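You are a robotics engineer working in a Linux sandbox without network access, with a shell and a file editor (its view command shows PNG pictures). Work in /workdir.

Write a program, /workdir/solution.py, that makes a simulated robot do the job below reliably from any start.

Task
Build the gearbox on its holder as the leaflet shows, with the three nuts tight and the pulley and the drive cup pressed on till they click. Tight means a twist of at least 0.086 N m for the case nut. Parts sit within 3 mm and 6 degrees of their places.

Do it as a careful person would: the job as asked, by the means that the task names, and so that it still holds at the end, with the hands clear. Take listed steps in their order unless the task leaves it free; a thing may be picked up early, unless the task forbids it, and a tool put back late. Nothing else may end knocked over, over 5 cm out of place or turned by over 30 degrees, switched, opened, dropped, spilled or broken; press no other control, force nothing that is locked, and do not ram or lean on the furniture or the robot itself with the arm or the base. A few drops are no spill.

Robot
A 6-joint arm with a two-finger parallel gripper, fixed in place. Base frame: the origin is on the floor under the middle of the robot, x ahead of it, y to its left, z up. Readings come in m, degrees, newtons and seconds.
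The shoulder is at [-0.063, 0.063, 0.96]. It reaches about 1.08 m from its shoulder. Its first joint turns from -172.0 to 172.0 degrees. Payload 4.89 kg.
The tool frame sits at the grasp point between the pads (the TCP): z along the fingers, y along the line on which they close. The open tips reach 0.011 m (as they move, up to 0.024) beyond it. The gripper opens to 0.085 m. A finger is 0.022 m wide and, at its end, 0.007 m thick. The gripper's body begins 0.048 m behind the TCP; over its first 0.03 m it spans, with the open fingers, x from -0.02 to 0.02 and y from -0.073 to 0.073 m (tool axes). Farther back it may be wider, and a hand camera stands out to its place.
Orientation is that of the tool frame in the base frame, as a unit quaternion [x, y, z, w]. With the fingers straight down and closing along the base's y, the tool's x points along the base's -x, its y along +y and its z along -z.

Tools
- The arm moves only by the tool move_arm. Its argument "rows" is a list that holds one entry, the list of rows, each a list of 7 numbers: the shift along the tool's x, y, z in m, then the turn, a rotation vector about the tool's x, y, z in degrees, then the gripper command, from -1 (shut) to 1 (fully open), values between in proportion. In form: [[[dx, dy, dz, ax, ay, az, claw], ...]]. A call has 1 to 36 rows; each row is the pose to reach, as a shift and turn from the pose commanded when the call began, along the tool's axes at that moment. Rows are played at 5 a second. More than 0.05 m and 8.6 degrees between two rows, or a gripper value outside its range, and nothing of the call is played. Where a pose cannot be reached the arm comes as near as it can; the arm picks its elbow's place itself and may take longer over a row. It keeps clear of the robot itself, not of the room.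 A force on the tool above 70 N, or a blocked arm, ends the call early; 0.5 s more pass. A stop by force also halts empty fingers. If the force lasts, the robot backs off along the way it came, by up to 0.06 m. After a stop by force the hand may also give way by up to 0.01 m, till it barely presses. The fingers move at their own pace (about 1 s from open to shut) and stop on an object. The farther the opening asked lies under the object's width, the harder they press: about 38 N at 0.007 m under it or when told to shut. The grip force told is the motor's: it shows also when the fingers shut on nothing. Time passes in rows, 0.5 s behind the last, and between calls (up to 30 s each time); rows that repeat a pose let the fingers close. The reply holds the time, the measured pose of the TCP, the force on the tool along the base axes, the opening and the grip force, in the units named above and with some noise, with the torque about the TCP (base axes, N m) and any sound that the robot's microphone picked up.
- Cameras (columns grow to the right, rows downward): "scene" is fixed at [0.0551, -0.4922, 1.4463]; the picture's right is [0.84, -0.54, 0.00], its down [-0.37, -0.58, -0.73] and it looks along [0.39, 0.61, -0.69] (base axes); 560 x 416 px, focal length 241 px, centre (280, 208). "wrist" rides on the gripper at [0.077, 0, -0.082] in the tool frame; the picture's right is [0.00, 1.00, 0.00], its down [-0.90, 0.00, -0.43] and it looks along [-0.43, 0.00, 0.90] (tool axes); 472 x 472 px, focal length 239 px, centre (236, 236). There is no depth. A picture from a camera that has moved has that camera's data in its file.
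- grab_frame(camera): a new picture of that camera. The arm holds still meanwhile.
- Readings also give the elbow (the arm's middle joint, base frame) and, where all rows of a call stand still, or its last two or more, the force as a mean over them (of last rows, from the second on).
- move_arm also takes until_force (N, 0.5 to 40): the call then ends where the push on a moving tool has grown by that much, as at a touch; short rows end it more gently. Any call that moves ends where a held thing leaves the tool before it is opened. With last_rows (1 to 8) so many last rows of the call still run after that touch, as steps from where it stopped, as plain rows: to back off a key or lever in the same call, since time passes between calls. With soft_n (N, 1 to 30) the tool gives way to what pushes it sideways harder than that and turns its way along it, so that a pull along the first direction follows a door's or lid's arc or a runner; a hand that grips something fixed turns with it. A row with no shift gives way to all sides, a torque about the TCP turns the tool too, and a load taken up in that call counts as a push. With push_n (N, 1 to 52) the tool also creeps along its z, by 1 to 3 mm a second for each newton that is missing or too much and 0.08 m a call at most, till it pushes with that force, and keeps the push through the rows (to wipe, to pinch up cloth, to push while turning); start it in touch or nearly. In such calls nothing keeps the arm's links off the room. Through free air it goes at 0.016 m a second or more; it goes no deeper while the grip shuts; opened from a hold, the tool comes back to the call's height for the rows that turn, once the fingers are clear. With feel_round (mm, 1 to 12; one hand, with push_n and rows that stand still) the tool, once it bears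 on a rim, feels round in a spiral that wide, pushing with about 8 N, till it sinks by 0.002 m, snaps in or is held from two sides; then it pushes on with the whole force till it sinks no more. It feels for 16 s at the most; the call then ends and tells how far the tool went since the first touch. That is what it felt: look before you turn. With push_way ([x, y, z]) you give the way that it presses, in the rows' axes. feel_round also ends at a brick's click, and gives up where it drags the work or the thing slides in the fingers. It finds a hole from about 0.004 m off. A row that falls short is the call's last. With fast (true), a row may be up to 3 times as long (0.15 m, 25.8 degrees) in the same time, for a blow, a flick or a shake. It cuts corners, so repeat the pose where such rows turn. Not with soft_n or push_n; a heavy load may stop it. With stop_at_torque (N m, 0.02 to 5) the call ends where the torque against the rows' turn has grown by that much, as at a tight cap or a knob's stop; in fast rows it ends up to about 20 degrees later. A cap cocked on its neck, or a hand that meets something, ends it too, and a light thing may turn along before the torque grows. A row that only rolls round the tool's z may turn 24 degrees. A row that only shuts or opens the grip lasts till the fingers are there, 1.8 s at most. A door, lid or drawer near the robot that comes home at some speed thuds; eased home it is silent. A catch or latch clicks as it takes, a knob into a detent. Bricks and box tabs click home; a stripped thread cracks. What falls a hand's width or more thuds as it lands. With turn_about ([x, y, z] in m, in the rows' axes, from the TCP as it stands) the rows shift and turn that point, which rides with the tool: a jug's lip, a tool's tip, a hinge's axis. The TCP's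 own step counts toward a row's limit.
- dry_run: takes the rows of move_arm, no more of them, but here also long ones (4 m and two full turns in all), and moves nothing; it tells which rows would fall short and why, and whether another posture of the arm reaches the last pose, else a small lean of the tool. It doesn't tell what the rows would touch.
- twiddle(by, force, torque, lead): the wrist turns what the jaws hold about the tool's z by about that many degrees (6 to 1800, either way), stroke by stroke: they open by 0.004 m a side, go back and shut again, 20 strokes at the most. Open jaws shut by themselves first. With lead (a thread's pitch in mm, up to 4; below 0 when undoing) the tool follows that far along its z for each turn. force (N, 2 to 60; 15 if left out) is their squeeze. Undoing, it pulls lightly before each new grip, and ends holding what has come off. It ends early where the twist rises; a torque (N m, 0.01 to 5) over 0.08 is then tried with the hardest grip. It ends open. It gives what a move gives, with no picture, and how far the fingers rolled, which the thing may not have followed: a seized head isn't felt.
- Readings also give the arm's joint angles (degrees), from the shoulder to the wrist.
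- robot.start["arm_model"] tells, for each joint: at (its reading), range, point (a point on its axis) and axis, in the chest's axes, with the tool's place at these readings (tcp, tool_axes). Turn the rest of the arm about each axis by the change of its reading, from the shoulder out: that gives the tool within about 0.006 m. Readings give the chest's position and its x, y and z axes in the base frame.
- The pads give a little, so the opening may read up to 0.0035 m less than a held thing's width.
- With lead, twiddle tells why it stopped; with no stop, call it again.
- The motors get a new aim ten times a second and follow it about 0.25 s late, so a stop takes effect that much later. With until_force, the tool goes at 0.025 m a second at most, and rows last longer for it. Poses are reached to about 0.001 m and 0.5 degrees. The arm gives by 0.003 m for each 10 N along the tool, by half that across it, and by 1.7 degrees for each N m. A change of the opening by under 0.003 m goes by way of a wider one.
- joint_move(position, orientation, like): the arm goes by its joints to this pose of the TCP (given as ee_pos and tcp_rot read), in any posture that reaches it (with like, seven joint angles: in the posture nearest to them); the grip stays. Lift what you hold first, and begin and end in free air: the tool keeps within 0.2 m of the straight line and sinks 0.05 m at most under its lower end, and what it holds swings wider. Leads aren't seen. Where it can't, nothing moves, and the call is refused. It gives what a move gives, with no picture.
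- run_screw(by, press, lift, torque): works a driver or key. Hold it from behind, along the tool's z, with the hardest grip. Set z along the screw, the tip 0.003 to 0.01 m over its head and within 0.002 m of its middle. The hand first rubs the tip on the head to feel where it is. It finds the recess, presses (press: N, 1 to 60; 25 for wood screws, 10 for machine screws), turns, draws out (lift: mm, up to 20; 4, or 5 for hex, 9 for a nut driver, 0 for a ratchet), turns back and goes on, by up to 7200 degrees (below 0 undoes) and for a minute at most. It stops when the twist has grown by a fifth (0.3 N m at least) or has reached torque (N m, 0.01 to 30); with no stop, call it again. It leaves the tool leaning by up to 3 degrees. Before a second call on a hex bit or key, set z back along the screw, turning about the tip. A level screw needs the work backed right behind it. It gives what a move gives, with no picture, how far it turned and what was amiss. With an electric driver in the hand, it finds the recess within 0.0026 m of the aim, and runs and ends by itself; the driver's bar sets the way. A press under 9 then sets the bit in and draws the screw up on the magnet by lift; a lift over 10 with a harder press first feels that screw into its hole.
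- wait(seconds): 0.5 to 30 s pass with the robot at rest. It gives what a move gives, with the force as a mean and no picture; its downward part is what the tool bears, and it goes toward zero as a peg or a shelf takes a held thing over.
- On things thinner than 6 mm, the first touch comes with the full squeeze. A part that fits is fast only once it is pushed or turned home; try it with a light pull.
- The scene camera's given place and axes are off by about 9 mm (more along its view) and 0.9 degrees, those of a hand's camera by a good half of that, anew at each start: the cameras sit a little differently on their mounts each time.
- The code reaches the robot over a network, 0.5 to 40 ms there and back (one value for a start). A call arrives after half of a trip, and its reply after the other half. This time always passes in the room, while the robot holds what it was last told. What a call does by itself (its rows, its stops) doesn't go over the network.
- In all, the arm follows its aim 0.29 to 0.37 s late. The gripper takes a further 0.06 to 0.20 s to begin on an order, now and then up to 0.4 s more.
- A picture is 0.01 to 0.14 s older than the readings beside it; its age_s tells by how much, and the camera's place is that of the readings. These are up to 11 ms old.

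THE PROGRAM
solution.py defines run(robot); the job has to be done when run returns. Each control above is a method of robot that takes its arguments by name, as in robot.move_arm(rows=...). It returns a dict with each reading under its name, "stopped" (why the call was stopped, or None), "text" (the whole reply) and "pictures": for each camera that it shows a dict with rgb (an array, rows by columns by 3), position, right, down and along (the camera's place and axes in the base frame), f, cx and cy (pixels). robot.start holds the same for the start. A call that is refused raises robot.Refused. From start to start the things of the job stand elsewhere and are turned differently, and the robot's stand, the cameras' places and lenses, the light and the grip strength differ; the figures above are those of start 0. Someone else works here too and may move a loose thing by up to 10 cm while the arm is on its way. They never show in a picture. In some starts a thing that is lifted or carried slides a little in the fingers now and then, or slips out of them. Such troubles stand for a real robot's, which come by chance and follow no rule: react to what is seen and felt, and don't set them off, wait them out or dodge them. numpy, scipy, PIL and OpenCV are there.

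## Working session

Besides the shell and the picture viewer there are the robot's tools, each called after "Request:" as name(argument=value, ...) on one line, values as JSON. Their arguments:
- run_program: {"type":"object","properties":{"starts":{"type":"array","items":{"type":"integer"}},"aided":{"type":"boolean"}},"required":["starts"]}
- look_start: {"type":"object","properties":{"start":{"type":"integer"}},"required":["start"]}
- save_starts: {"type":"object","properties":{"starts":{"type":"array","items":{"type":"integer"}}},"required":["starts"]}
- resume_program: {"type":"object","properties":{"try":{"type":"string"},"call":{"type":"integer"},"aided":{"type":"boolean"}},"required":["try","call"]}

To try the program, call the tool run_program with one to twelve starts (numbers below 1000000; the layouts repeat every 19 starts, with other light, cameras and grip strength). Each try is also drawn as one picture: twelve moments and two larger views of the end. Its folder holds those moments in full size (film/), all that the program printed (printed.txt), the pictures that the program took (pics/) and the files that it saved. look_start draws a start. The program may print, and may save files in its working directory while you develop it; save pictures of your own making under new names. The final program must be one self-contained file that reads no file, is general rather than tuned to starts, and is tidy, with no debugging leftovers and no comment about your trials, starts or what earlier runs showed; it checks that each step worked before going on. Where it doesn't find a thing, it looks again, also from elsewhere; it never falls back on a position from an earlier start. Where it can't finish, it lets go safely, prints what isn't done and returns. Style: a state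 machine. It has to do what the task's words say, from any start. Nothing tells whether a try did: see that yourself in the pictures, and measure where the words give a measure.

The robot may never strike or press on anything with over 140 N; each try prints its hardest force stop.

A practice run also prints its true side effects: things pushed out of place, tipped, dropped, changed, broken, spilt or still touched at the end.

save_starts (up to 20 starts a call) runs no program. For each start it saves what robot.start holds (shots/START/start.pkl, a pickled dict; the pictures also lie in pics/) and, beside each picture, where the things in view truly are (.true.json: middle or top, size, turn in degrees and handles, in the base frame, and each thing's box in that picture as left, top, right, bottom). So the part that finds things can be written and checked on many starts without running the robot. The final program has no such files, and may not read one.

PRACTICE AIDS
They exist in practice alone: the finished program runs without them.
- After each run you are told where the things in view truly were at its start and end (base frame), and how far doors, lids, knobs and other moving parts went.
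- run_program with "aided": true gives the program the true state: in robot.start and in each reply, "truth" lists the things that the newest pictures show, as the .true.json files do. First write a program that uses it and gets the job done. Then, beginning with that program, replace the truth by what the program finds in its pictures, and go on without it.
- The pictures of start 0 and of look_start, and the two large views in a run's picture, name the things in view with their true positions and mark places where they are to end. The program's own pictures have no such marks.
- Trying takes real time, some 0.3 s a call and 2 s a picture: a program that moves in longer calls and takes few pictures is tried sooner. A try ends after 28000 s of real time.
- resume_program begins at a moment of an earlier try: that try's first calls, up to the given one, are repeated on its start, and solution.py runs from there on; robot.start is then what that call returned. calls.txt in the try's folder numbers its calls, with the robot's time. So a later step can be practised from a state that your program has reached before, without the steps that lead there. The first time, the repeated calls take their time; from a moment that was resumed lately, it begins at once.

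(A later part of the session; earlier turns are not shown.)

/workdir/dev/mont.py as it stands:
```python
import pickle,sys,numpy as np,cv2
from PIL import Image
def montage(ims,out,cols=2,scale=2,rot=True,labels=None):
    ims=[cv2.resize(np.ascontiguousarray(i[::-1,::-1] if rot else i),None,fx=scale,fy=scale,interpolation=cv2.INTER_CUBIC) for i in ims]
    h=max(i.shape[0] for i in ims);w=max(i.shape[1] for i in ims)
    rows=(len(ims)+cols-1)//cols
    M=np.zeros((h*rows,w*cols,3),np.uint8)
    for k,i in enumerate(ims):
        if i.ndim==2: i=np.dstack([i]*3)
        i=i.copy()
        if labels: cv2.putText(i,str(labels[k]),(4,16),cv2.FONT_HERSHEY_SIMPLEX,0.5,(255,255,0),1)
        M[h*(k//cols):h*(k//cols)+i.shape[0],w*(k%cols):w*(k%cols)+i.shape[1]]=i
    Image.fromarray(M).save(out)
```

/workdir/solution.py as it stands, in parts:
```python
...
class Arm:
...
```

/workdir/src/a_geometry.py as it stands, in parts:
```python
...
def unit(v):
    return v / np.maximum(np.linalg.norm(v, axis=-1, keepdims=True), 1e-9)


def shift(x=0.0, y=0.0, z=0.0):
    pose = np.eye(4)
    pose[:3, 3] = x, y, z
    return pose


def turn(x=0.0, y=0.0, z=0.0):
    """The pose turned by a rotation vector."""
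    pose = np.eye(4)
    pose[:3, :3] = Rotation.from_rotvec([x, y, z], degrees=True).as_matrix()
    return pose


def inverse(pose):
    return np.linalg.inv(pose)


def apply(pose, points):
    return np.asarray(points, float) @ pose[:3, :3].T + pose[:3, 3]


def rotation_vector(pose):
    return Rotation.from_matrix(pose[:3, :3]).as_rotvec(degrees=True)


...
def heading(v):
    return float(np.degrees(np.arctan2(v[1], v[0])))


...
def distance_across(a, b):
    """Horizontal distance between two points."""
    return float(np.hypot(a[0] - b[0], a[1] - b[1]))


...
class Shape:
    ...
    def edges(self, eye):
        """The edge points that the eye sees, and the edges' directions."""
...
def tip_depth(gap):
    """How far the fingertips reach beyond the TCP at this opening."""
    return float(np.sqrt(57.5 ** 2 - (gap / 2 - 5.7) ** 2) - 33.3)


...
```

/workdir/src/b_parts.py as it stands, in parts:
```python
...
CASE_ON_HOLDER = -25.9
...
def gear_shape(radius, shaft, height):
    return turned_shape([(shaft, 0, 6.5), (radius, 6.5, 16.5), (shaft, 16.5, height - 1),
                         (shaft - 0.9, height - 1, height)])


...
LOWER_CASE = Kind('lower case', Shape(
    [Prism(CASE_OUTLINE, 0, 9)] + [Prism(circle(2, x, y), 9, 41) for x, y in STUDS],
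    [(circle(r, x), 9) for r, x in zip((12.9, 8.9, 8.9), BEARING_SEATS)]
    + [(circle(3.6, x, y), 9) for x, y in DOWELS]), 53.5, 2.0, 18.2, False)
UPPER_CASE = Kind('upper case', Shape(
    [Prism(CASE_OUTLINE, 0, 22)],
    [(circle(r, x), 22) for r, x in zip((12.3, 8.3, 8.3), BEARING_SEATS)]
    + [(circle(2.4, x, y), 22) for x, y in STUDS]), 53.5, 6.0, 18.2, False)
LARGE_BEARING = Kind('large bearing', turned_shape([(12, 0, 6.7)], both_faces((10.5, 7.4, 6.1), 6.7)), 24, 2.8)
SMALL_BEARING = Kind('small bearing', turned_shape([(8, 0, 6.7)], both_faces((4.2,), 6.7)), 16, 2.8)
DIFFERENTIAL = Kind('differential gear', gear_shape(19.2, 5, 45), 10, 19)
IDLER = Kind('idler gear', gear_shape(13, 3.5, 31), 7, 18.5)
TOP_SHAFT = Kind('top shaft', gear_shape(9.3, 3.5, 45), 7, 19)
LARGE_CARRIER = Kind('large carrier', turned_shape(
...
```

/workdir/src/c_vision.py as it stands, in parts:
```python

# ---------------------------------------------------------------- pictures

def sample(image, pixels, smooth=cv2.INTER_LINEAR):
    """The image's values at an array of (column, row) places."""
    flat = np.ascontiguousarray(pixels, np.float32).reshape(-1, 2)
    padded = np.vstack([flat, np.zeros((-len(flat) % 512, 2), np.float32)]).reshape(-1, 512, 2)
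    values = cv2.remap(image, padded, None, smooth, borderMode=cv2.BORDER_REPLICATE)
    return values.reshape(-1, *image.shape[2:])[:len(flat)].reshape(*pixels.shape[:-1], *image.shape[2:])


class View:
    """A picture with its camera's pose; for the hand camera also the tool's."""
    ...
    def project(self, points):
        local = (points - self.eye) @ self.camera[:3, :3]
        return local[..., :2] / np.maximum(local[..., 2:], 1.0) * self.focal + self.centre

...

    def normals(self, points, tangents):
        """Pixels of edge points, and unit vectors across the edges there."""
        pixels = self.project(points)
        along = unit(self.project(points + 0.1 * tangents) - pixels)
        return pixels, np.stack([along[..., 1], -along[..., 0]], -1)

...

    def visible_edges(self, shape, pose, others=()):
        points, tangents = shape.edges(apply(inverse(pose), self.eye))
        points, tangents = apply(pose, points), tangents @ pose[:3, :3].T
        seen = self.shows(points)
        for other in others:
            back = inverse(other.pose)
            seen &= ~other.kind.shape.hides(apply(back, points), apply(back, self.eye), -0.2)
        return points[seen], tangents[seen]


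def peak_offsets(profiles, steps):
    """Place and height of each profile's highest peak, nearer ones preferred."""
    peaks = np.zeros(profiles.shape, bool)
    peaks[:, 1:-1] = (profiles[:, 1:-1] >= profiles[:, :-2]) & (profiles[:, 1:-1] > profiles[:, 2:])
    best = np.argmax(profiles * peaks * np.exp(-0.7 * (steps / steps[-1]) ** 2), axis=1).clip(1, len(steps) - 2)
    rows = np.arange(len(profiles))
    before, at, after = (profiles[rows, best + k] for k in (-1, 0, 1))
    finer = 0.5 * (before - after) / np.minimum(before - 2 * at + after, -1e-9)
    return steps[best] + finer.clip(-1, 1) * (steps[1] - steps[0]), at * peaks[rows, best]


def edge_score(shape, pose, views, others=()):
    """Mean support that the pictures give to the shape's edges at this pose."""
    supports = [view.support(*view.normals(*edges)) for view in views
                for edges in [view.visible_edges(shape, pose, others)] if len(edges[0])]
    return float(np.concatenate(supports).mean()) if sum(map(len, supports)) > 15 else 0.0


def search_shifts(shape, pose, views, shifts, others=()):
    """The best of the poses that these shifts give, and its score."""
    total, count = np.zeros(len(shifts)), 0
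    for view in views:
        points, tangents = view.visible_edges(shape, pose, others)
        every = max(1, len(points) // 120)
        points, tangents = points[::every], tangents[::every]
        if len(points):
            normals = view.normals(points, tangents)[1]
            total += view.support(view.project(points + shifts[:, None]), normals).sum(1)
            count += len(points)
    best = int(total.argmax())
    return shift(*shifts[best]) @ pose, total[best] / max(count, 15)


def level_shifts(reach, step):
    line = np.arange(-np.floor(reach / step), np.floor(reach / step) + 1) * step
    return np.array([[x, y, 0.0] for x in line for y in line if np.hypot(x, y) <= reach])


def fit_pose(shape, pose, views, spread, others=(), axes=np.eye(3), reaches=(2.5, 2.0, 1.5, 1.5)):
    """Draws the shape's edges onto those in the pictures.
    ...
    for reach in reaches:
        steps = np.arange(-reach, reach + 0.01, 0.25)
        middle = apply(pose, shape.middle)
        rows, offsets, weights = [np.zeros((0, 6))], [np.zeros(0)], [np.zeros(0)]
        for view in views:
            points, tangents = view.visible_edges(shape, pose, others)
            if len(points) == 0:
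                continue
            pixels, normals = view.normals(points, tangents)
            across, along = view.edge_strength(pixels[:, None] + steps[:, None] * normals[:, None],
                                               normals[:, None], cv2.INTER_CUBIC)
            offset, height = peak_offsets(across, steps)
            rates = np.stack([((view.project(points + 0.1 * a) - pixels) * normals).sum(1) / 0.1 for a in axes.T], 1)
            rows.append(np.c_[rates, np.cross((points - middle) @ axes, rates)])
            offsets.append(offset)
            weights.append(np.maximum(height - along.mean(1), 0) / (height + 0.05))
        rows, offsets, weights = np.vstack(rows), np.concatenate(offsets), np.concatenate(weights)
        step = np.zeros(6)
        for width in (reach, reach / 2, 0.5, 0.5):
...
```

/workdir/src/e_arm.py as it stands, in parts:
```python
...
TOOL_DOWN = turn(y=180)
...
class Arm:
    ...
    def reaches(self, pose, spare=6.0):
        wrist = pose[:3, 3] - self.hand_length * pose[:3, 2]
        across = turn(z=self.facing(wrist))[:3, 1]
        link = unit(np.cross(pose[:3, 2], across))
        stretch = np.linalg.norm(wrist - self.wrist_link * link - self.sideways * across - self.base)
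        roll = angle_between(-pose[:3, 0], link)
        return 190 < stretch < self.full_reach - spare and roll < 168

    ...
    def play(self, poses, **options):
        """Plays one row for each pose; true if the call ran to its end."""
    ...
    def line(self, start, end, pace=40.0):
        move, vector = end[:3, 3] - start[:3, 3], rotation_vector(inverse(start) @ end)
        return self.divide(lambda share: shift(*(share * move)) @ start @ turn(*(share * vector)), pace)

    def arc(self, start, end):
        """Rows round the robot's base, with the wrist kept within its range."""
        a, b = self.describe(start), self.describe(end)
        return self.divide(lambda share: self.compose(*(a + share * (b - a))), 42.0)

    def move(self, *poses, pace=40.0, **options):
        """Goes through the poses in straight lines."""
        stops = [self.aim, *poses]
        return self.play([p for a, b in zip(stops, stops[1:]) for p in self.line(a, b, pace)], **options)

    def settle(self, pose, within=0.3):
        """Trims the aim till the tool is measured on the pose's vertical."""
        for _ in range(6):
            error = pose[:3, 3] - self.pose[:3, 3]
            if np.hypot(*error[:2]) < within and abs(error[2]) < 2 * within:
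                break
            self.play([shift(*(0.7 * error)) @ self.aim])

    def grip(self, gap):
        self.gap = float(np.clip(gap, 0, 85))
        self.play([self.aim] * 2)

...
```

View /tmp/a.png

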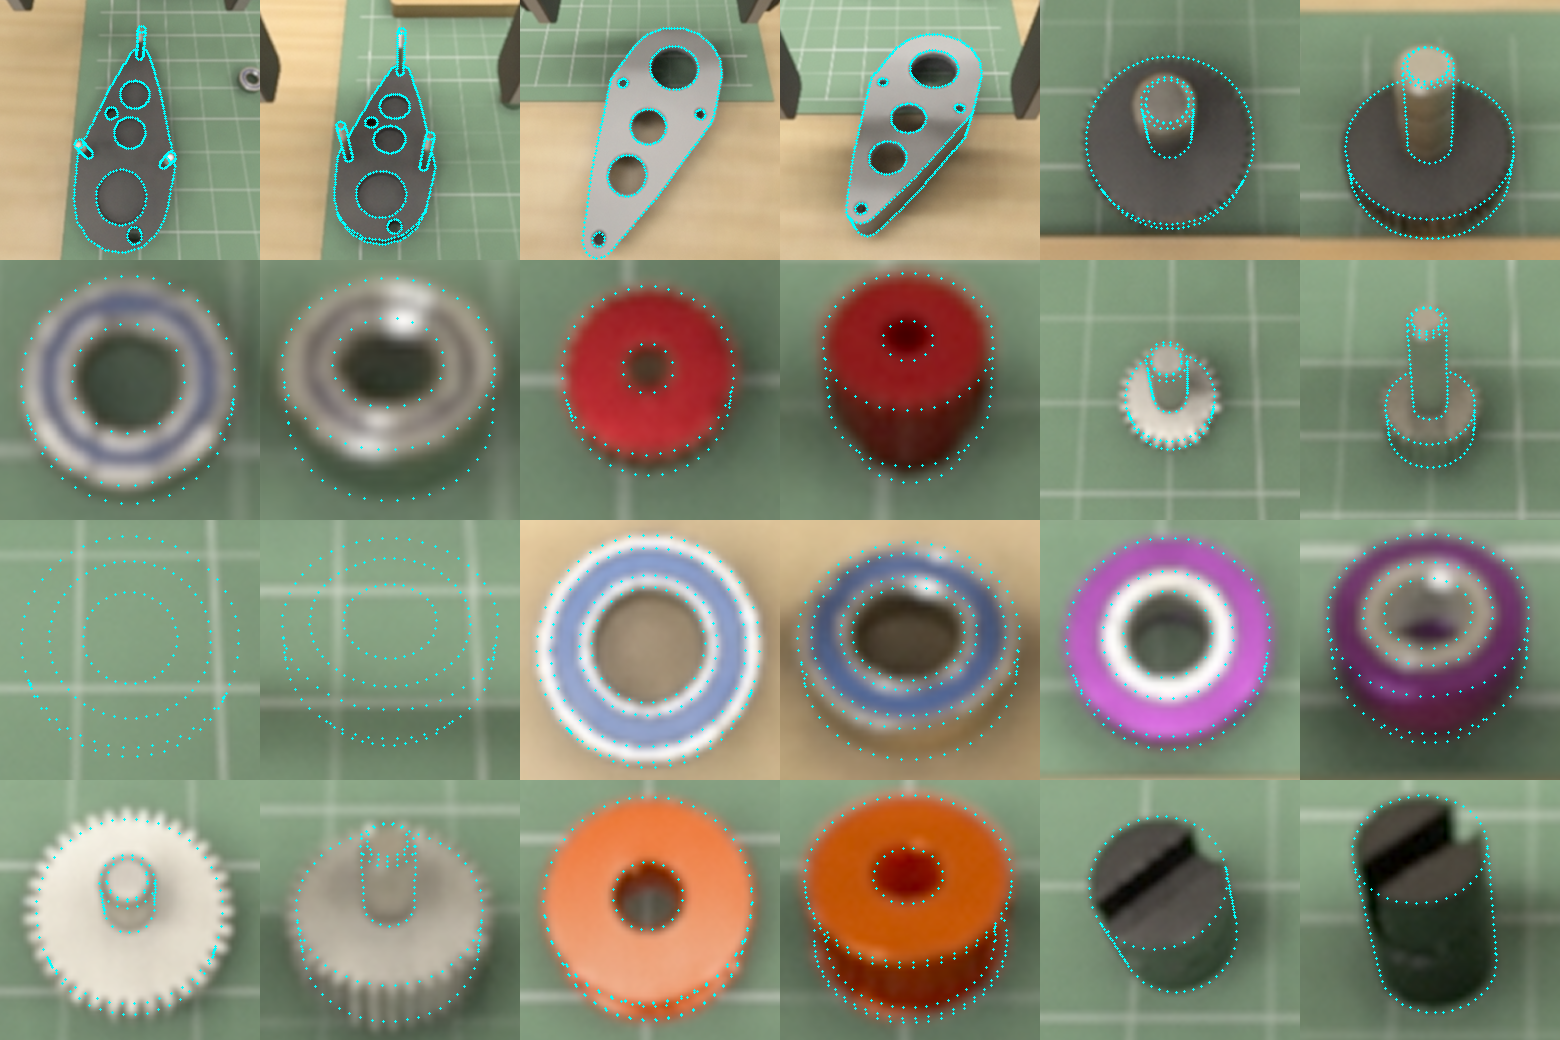

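```bash
cd /workdir; python3 -c "
import pickle
L=pickle.load(open('runs/004_start0/log.pkl','rb'))
for l in L[8:]:
    t=[t['centre'] for t in l['truth'] if t['name']=='large bearing carrier']
    if t: print(l['tag'],l['ee'],t)
"
python3 - <<'EOF'
s=open('src/c_vision.py').read()
old=s[s.index("    def normals(self"):s.index("    def visible_edges")]
new='''    def strokes(self, points, tangents):
        """Pixels of edge points, and the pixel steps for a third of a gear tooth along the edges."""
        pixels = self.project(points)
        return pixels, self.project(points + 0.78 * tangents) - pixels

    def edge_strength(self, pixels, strokes, smooth=cv2.INTER_LINEAR):
        """Colour slope across and along such edges, evened out over one tooth."""
        gx, gy = (sum(sample(slope, pixels + k * strokes, smooth) for k in (-1, 0, 1)) / 3 for slope in self.slopes)
        tx, ty = np.split(unit(strokes), 2, axis=-1)
        return np.linalg.norm(gx * ty - gy * tx, axis=-1), np.linalg.norm(gx * tx + gy * ty, axis=-1)

    def support(self, pixels, strokes):
        """From 0 to 1: how clearly the picture has such an edge at each place."""
        across, along = self.edge_strength(pixels, strokes)
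        return np.maximum(across - along, 0) / (across + 0.06)

'''
s=s.replace(old,new)
s=s.replace("view.support(*view.normals(*edges))","view.support(*view.strokes(*edges))")
s=s.replace("""            normals = view.normals(points, tangents)[1]
            total += view.support(view.project(points + shifts[:, None]), normals).sum(1)""","""            strokes = view.strokes(points, tangents)[1]
            total += view.support(view.project(points + shifts[:, None]), strokes).sum(1)""")
s=s.replace("""            pixels, normals = view.normals(points, tangents)
""","""            pixels, strokes = view.strokes(points, tangents)
            normals = across_strokes(strokes)
""").replace("normals[:, None], cv2.INTER_CUBIC)","strokes[:, None], cv2.INTER_CUBIC)")
s=s.replace("def peak_offsets","""def across_strokes(strokes):
    return unit(strokes)[..., ::-1] * [1, -1]


def peak_offsets""")
open('src/c_vision.py','w').write(s)
s=open('src/b_parts.py').read()
s=s.replace("gear_shape(19.2,","gear_shape(19.4,").replace("gear_shape(13,","gear_shape(13.2,").replace("gear_shape(9.3,","gear_shape(9.4,")
open('src/b_parts.py','w').write(s)
EOF
python3 dev/t_fit.py | grep -E "diff|top|idler"
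cat > dev/proto.py <<'EOF'

import pickle
MOUNT=shift(-2.77,-2.29,-8.30)@turn(*np.degrees([-4.79e-3,3.27e-3,-2.45e-3]))
HOLDER_POSE=shift(582.2,309.5,750)@turn(z=-89.95)
CASE=HOLDER_POSE@shift(CASE_ON_HOLDER)
def say(*a): print(*[np.round(x,2) if isinstance(x,(np.ndarray,float)) else x for x in a])
class Proto:
    def __init__(s,robot):
        s.robot=robot; s.arm=Arm(robot); s.log=[]; s.arm.gap=round(s.arm.width)
    def look(s,tag=''):
        o=s.robot.grab_frame(camera='wrist'); s.truth=o.get('truth')
        s.log.append(dict(tag=tag,pic=o['pictures']['wrist'],tool=s.arm.pose,gap=s.arm.width,truth=s.truth))
        return View(o['pictures']['wrist'],MOUNT,s.arm.pose,s.arm.width)
    def report(s,tag):
        r=s.arm.reading; say('   ',tag,'t',r['time'],s.arm.pose[:3,3],'F',r['force'],'T',r['ft_torque'],'w',s.arm.width,'gf',r['grasp_force'],'|',r['stopped'],'|',[l for l in r['text'].split('\n')[7:] if not l.startswith(('chest','elbow','joint','stopped'))])
    def travel(s,pose,z=850):
        a=s.arm; up=a.aim.copy(); up[2,3]=max(z,up[2,3]); over=pose.copy(); over[2,3]=max(z,pose[2,3])
        a.play(a.line(a.aim,up)+a.arc(up,over)+a.line(over,pose))
    def pick(s,kind,pose,yaw):
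        a=s.arm; tip=tip_depth(kind.width)
        def grasp(pose):
            g=apply(pose,[kind.grip_x,0,kind.grip_z+tip])
            return shift(*g)@turn(z=yaw if kind.is_round else heading(pose[:3,0])+yaw)@TOOL_DOWN
        a.gap=min(85,kind.width+14)
        G=grasp(pose); h=kind.shape.corners[:,2].max()-kind.grip_z+8
        V=[]
        top=G@shift(-60,0,-max(h,45)); 
        if not a.reaches(top): top=G@shift(0,0,-max(h,45)-30)
        s.travel(top); V.append(s.look(kind.name+' top'))
        a.move(G@shift(0,0,-max(h,45)),G@shift(0,0,-h)); V.append(s.look(kind.name+' pre'))
        pose,sc=search_shifts(kind.shape,pose,V,level_shifts(4,.6))
        pose=fit_pose(kind.shape,pose,V,[5,5,.3,.1,.1,.1] if kind.is_round else [5,5,2,3,3,3])
        say(kind.name,'at',pose[:3,3],edge_score(kind.shape,pose,V))
        G=grasp(pose); a.move(G@shift(0,0,-h),G,pace=15); a.settle(G,.4)
        a.grip(0); s.report('gripped')
        s.held=inverse(a.pose)@pose; s.kind=kind
        if not kind.is_round:
            s.held=inverse(G)@pose
        s.held[1,3]=0
        a.move(G@shift(0,0,-10),pace=5)
    def inhand(s):
        v=s.look(s.kind.name+' held'); T=s.arm.pose
        for spread in ([2,.3,2,.5,3,.5 if s.kind.is_round else 3],[2,.3,.2,.3,.3,.3 if s.kind.is_round else 3]):
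            p=fit_pose(s.kind.shape,T@s.held,[v],spread,axes=T[:3,:3]); h=inverse(T)@p
            say('    in hand',s.held[:3,3],'->',h[:3,3],rotation_vector(h@inverse(s.held)),edge_score(s.kind.shape,p,[v]))
        s.held=h; s.log[-1]['held']=h
    def tool_for(s,seat,yaw):
        if not s.kind.is_round: return seat@inverse(s.held)
        T=shift(*seat[:3,3])@turn(z=heading(CASE[:3,0])+yaw)@TOOL_DOWN
        return T@shift(*-s.held[:3,3])
    def insert(s,seat,yaw,entry,force=5):
        a=s.arm
        s.travel(shift(z=entry+12)@s.tool_for(seat,yaw),880); s.inhand()
        T=s.tool_for(seat,yaw)
        a.move(shift(z=entry+1.5)@T,pace=6); a.settle(shift(z=entry+1.5)@T); say('    error',a.pose[:3,3]-T[:3,3])
        a.move(shift(z=-4)@T,pace=1.5,until_force=force); s.report('down'); say('    error',a.pose[:3,3]-T[:3,3])
        if a.pose[2,3]-T[2,3]>entry-1.2:
            a.play([a.aim]*3,push_n=10,feel_round=2.5); s.report('feel'); say('    error',a.pose[:3,3]-T[:3,3])
        return T
    def release(s,seat,extra=5):
        a=s.arm; a.grip(s.kind.width+extra); s.report('open')
        a.move(shift(z=5)@a.aim,pace=3); a.move(shift(z=45)@a.aim,shift(z=45)@a.aim@shift(-40))
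        v=s.look(s.kind.name+' placed')
        p=fit_pose(s.kind.shape,seat,[v],[2,2,2,2,2,2]); say('    placed',(inverse(seat)@p)[:3,3],rotation_vector(inverse(seat)@p),edge_score(s.kind.shape,p,[v]),[(t['centre'],t['tilt']) for t in s.truth or [] if distance_across(np.multiply(t['centre'],1000),apply(seat,s.kind.shape.middle))<6])
    def save(s): pickle.dump(s.log,open('log.pkl','wb'))
EOF
cat > dev/main1.py <<'EOF'
def run(robot):
    s=Proto(robot)
    try:
        s.pick(LOWER_CASE,shift(518.7,579.2,742)@turn(z=-7.1),0); s.insert(CASE,0,9); s.release(CASE)
        for kind,p,u in [(LARGE_BEARING,(418.6,306.4,740),0),(SMALL_BEARING,(586,497.8,742),33),(SMALL_BEARING,(665,289,742),56)]:
            s.pick(kind,shift(*p),20); seat=CASE@shift(u,0,6); s.insert(seat,0,3); s.release(seat)
        for kind,p,u in [(IDLER,(611,199,742),33),(TOP_SHAFT,(700,329,742),56),(DIFFERENTIAL,(726.5,532,742),0)]:
            s.pick(kind,shift(*p),20); seat=CASE@shift(u,0,6.3); s.insert(seat,0,6.5); s.release(seat)
        s.pick(UPPER_CASE,shift(483.3,68.7,742.5)@turn(z=156.8)@turn(y=2),180); seat=CASE@shift(0,0,9); s.insert(seat,0,43); s.release(seat)
    finally:
        s.save()
EOF
cat src/a_*.py src/b_*.py src/c_*.py src/e_*.py dev/proto.py dev/main1.py > solution.py
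```

```text
lcar [0.5545, 0.3269, 0.7845] [[0.512, 0.272, 0.748]]
lcar [0.4939, 0.3274, 0.7835] [[0.512, 0.272, 0.748]]
idler [0.6023, 0.2001, 0.8039] [[0.512, 0.272, 0.748]]
scar [0.5349, 0.1882, 0.7847] [[0.512, 0.272, 0.748]]
scar [0.4748, 0.1879, 0.7847] [[0.512, 0.272, 0.748]]
holder [0.6399, 0.3088, 0.7905] [[0.512, 0.272, 0.748]]
holder [0.5796, 0.3093, 0.7903] [[0.512, 0.272, 0.748]]
lb [0.4794, 0.3052, 0.7803] [[0.512, 0.272, 0.748]]
lb [0.4197, 0.305, 0.7807] [[0.512, 0.272, 0.748]]
diff [725.4  532.3  744.08] [ 0. -0.  1.] 0.43 0.44 0.14
diff [726.62 531.65 741.86] [ 0. -0.  1.] 0.43 0.41 0.14
top [699.88 329.06 741.47] [-0. -0.  1.] 0.46 0.45 0.13
top [699.42 328.92 742.52] [-0.  0.  1.] 0.47 0.53 0.12
idler [610.47 199.06 743.21] [0. 0. 1.] 0.47 0.48 0.13
idler [610.91 199.14 741.87] [-0. -0.  1.] 0.53 0.53 0.11
```

Request:
run_program(starts=[0], aided=true)

```text
start 0: the program ran to its end; ended at 237 s after 188 calls; force stops 0; side effects: none; picture: runs/007_start0/film.png
truly, at the start (base frame, m): lower gear case middle [0.552, 0.575, 0.762], turned -7.0 degrees; upper gear case middle [0.454, 0.082, 0.752], turned 157.0 degrees; differential gear middle [0.727, 0.533, 0.765], turned 99.0 degrees; large bearing carrier middle [0.504, 0.327, 0.748], turned -11.0 degrees; small ball bearing middle [0.587, 0.498, 0.745], turned -140.0 degrees; idler gear middle [0.612, 0.2, 0.758], turned -97.0 degrees; small bearing carrier middle [0.585, 0.032, 0.748], turned -143.0 degrees; small ball bearing middle [0.665, 0.289, 0.745], turned -96.0 degrees; top shaft middle [0.701, 0.329, 0.765], turned 70.0 degrees; small bearing carrier middle [0.485, 0.188, 0.748], turned -20.0 degrees; case nut middle [0.58, 0.447, 0.75],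 turned 145.0 degrees; case nut middle [0.745, 0.216, 0.75], turned 55.0 degrees; belt pulley middle [0.592, 0.109, 0.748], turned 20.0 degrees
truly, at the end (base frame, m): lower gear case middle [0.583, 0.304, 0.77], turned -90.0 degrees; upper gear case middle [0.583, 0.304, 0.771], turned -91.0 degrees; differential gear middle [0.583, 0.336, 0.779], turned -11.0 degrees; large bearing carrier middle [0.504, 0.327, 0.748], turned -11.0 degrees; idler gear middle [0.583, 0.303, 0.772], turned 153.0 degrees; top shaft middle [0.582, 0.28, 0.779], turned -40.0 degrees; case nut middle [0.685, 0.232, 0.75], turned 16.0 degrees; case nut middle [0.58, 0.447, 0.75], turned 145.0 degrees; leaflet middle [0.896, 0.303, 0.873], turned -90.0 degrees; pod plate middle [0.482, 0.77, 0.755], turned -90.0 degrees
8.2 | None | ['grasp_force: 38.2']
    in hand [ 0.14  0.   43.28] -> [-1.090e+00 -1.000e-02  4.267e+01] [-0.04 -0.45  0.  ] 0.25
    in hand [ 0.14  0.   43.28] -> [-1.350e+00 -1.000e-02  4.327e+01] [-0.01 -0.   -0.  ] 0.24
    error [ 0.46 -0.15  8.23]
    down t 175.2 [582.7 280.4 799.8] F [-0.4, 0.0, 0.8] T [-0.01, -0.07, 0.01] w 7.5 gf 37.3 | stopped in row 9: the force on the tool changed by as much as was asked; the commanded pose now lies on the row's line, as far along as the tool got | []
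    error [ 0.46 -0.35  0.23]
    open t 176.4 [582.7 280.4 799.7] F [0.2, -0.8, -0.1] T [0.01, 0.03, 0.02] w 12.3 gf 0.2 | None | ['grasp_force: 0.2']
    placed [0.52 0.56 0.42] [ 0.68  1.12 -0.11] 0.3 [([0.583, 0.279, 0.779], 0)]
differential gear at [726.19 531.95 742.3 ] 0.45
    gripped t 189.2 [725.9 531.8 785.5] F [-0.7, -0.7, 0.5] T [-0.02, 0.01, -0.02] w 11.3 gf 38.1 | None | ['grasp_force: 38.1']
    in hand [-0.22  0.   43.2 ] -> [-1.2  -0.35 42.37] [ 0.09 -0.79 -0.01] 0.35
    in hand [-0.22  0.   43.2 ] -> [-1.39 -0.31 43.18] [ 0.05  0.   -0.  ] 0.35
    error [ 0.32 -0.09  7.72]
    down t 203.0 [583.4 337.2 799.9] F [0.3, -1.4, -0.5] T [0.01, -0.01, 0.03] w 11.3 gf 38.2 | stopped in row 8: the force on the tool changed by as much as was asked; the commanded pose now lies on the row's line, as far along as the tool got | []
    error [0.92 0.41 0.42]
    open t 204.2 [583.4 337.2 799.9] F [0.3, 1.1, 0.6] T [-0.01, 0.0, -0.02] w 15.2 gf 0.0 | None | ['grasp_force: 0.0']
    placed [ 0.64  0.24 -0.89] [ 0.08 -0.84 -0.02] 0.28 [([0.583, 0.336, 0.779], 0)]
upper case at [483.56  68.68 742.79] 0.68
    gripped t 214.6 [465.5  75.7 767.5] F [0.1, -0.6, -0.3] T [-0.03, -0.01, -0.01] w 53.6 gf 37.1 | None | ['grasp_force: 37.1']
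    in hand [-19.16   0.    25.51] -> [-17.92   1.27  24.3 ] [ 0.24  1.09 -0.53] 0.53
    in hand [-19.16   0.    25.51] -> [-19.12   1.31  25.19] [ 0.24 -0.18 -0.74] 0.49
    error [ 0.05 -0.9  44.64]
    down t 233.3 [582.9 317.3 786. ] F [-0.9, 0.5, -0.1] T [0.02, 0.02, 0.0] w 53.6 gf 37.1 | stopped in row 33: the force on the tool changed by as much as was asked; the commanded pose now lies on the row's line, as far along as the tool got | []
    error [0.05 0.   1.04]
    open t 234.5 [582.9 317.4 786. ] F [0.0, -1.6, -0.9] T [0.01, 0.0, -0.02] w 58.8 gf 0.1 | None | ['grasp_force: 0.1']
    placed [-0.58  0.43  1.  ] [ 0.75  1.31 -0.55] 0.59 [([0.583, 0.304, 0.77], 0), ([0.583, 0.304, 0.771], 0), ([0.583, 0.303, 0.772], 0)]
```

```bash
cd /workdir; cat runs/007_start0/printed.txt | cut -c1-260 | head -50
```

```text
lower case at [518.73 579.23 742.51] 0.53
    gripped t 9.3 [536.8 576.3 765.4] F [0.4, 0.1, 2.3] T [-0.04, 0.06, -0.01] w 53.5 gf 37.3 | None | ['grasp_force: 37.3']
    in hand [18.26  0.   22.15] -> [17.8  -0.46 22.32] [ 0.8   0.71 -0.11] 0.54
    in hand [18.26  0.   22.15] -> [17.78 -0.4  22.17] [ 0.45  0.3  -0.13] 0.53
    error [-0.49  0.31 10.3 ]
    down t 23.0 [583.5 318.2 773.9] F [0.2, 0.4, 1.1] T [0.07, -0.01, -0.02] w 53.5 gf 37.3 | stopped in row 10: the force on the tool changed by as much as was asked; the commanded pose now lies on the row's line, as far along as the tool got | []
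    error [0.61 0.41 1.6 ]
    open t 24.2 [583.1 317.8 773.7] F [-0.3, 0.7, 0.7] T [0.0, -0.02, 0.04] w 58.4 gf 0.1 | None | ['grasp_force: 0.1']
    placed [ 0.38  0.23 -0.13] [-0.55  0.51 -0.04] 0.61 [([0.583, 0.304, 0.77], 0)]
large bearing at [418.62 306.57 739.72] 0.64
    gripped t 39.4 [418.5 307.3 765.8] F [0.0, 0.0, 0.2] T [0.01, 0.0, -0.01] w 24.0 gf 37.7 | None | ['grasp_force: 37.7']
    in hand [ 0.06  0.   26.08] -> [-1.02 -0.5  25.51] [-0.07 -0.53 -0.  ] 0.73
    in hand [ 0.06  0.   26.08] -> [-1.34 -0.49 26.05] [-0.03 -0.03  0.  ] 0.73
    error [0.14 0.26 5.15]
    down t 52.9 [582.5 336.5 783.9] F [0.9, 0.1, -0.2] T [0.01, -0.02, 0.02] w 24.0 gf 37.3 | stopped in row 5: the force on the tool changed by as much as was asked; the commanded pose now lies on the row's line, as far along as the tool got | []
    error [-0.16 -0.24  1.85]
    feel t 59.9 [583.2 337.4 783.8] F [0.1, -0.7, 1.3] T [0.03, 0.01, -0.01] w 24.0 gf 37.8 | stopped in row 3: it sank and bears again, or is held from two sides; the commanded pose is now the measured one | ['grasp_force: 37.8', 'the tool went since the firs
    error [0.54 0.66 1.75]
    open t 61.1 [583.2 337.4 783.8] F [0.3, -0.4, -0.9] T [-0.01, -0.01, -0.02] w 29.0 gf 0.1 | None | ['grasp_force: 0.1']
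    placed [0.02 0.22 0.21] [-0.01 -0.86  0.01] 0.69 [([0.583, 0.336, 0.759], 0)]
small bearing at [586.05 497.63 742.03] 0.67
    gripped t 71.4 [585.7 497.4 769.2] F [-0.3, 0.3, 0.1] T [0.04, -0.01, 0.0] w 16.1 gf 37.4 | None | ['grasp_force: 37.4']
    in hand [-0.41  0.   27.17] -> [-0.96  0.03 27.12] [-0.03  1.    0.  ] 0.48
    in hand [-0.41  0.   27.17] -> [-1.14  0.04 27.17] [-0.01  0.01  0.  ] 0.47
    error [0.44 0.36 4.83]
    down t 84.6 [582.8 304.1 785.7] F [-0.2, 0.7, -0.5] T [0.03, -0.01, -0.01] w 16.1 gf 37.8 | stopped in row 5: the force on the tool changed by as much as was asked; the commanded pose now lies on the row's line, as far along as the tool got | []
    error [0.64 0.56 2.53]
    feel t 90.8 [583.  303.2 784.3] F [0.2, 1.6, 0.2] T [0.02, -0.01, 0.0] w 16.1 gf 37.9 | stopped in row 3: it sank and bears again, or is held from two sides; the commanded pose is now the measured one | ['grasp_force: 37.9', 'the tool went since the first 
    error [ 0.84 -0.34  1.13]
    open t 92.1 [582.9 303.2 784.3] F [0.5, -0.1, 0.4] T [0.02, -0.03, -0.02] w 21.7 gf 0.1 | None | ['grasp_force: 0.1']
    placed [ 0.54  0.23 -0.47] [ 0.01 -0.86 -0.  ] 0.62 [([0.583, 0.304, 0.77], 0), ([0.583, 0.303, 0.759], 0)]
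small bearing at [663.98 288.38 742.08] 0.7
    gripped t 105.5 [664.2 288.6 768.9] F [0.3, 0.0, 0.4] T [-0.01, 0.0, -0.03] w 15.7 gf 37.7 | None | ['grasp_force: 37.7']
    in hand [ 0.32  0.   26.82] -> [-0.54 -0.22 26.26] [-0.05 -0.52 -0.  ] 0.53
    in hand [ 0.32  0.   26.82] -> [-0.89 -0.21 26.81] [-0.02 -0.01  0.  ] 0.53
    error [-0.04  0.71  4.79]
    down t 118.8 [582.6 280.4 784.3] F [0.8, -0.3, 0.3] T [0.01, -0.01, -0.02] w 15.7 gf 37.8 | stopped in row 5: the force on the tool changed by as much as was asked; the commanded pose now lies on the row's line, as far along as the tool got | []
    error [0.16 0.11 1.49]
    open t 120.0 [582.6 280.4 784.3] F [0.8, 0.6, 0.0] T [0.02, -0.01, 0.02] w 21.7 gf 0.1 | None | ['grasp_force: 0.1']
    placed [-0.05 -0.44  0.43] [ 0.64 -0.22  0.02] 0.63 [([0.583, 0.28, 0.759], 0)]
idler gear at [610.23 199.46 742.09] 0.51
    gripped t 130.5 [610.3 199.2 784.1] F [0.1, -0.8, -0.4] T [-0.03, -0.02, -0.01] w 7.5 gf 38.0 | None | ['grasp_force: 38.0']
    in hand [-0.27  0.   42.01] -> [-0.72 -0.24 41.63] [-0.2   1.11 -0.  ] 0.42
    in hand [-0.27  0.   42.01] -> [-1.46 -0.21 42.  ] [-0.06  0.02 -0.  ] 0.44
    error [ 0.29 -0.46  8.  ]
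    down t 144.4 [582.7 303.7 798.7] F [1.1, 1.2, -0.7] T [0.02, 0.01, -0.02] w 7.5 gf 38.0 | stopped in row 9: the force on the tool changed by as much as was asked; the commanded pose now lies on the row's line, as far along as the tool got | []
    error [ 0.29 -0.16  0.4 ]
    open t 145.6 [582.7 303.7 798.7] F [-1.0, -0.1, 0.4] T [0.0, 0.03, -0.02] w 12.2 gf 0.0 | None | ['grasp_force: 0.0']
    placed [-1.02 -0.46  1.44] [-0.85  0.95  0.06] 0.63 [([0.583, 0.304, 0.77], 0), ([0.583, 0.302, 0.772], 0)]
top shaft at [699.63 328.89 742.03] 0.47
```

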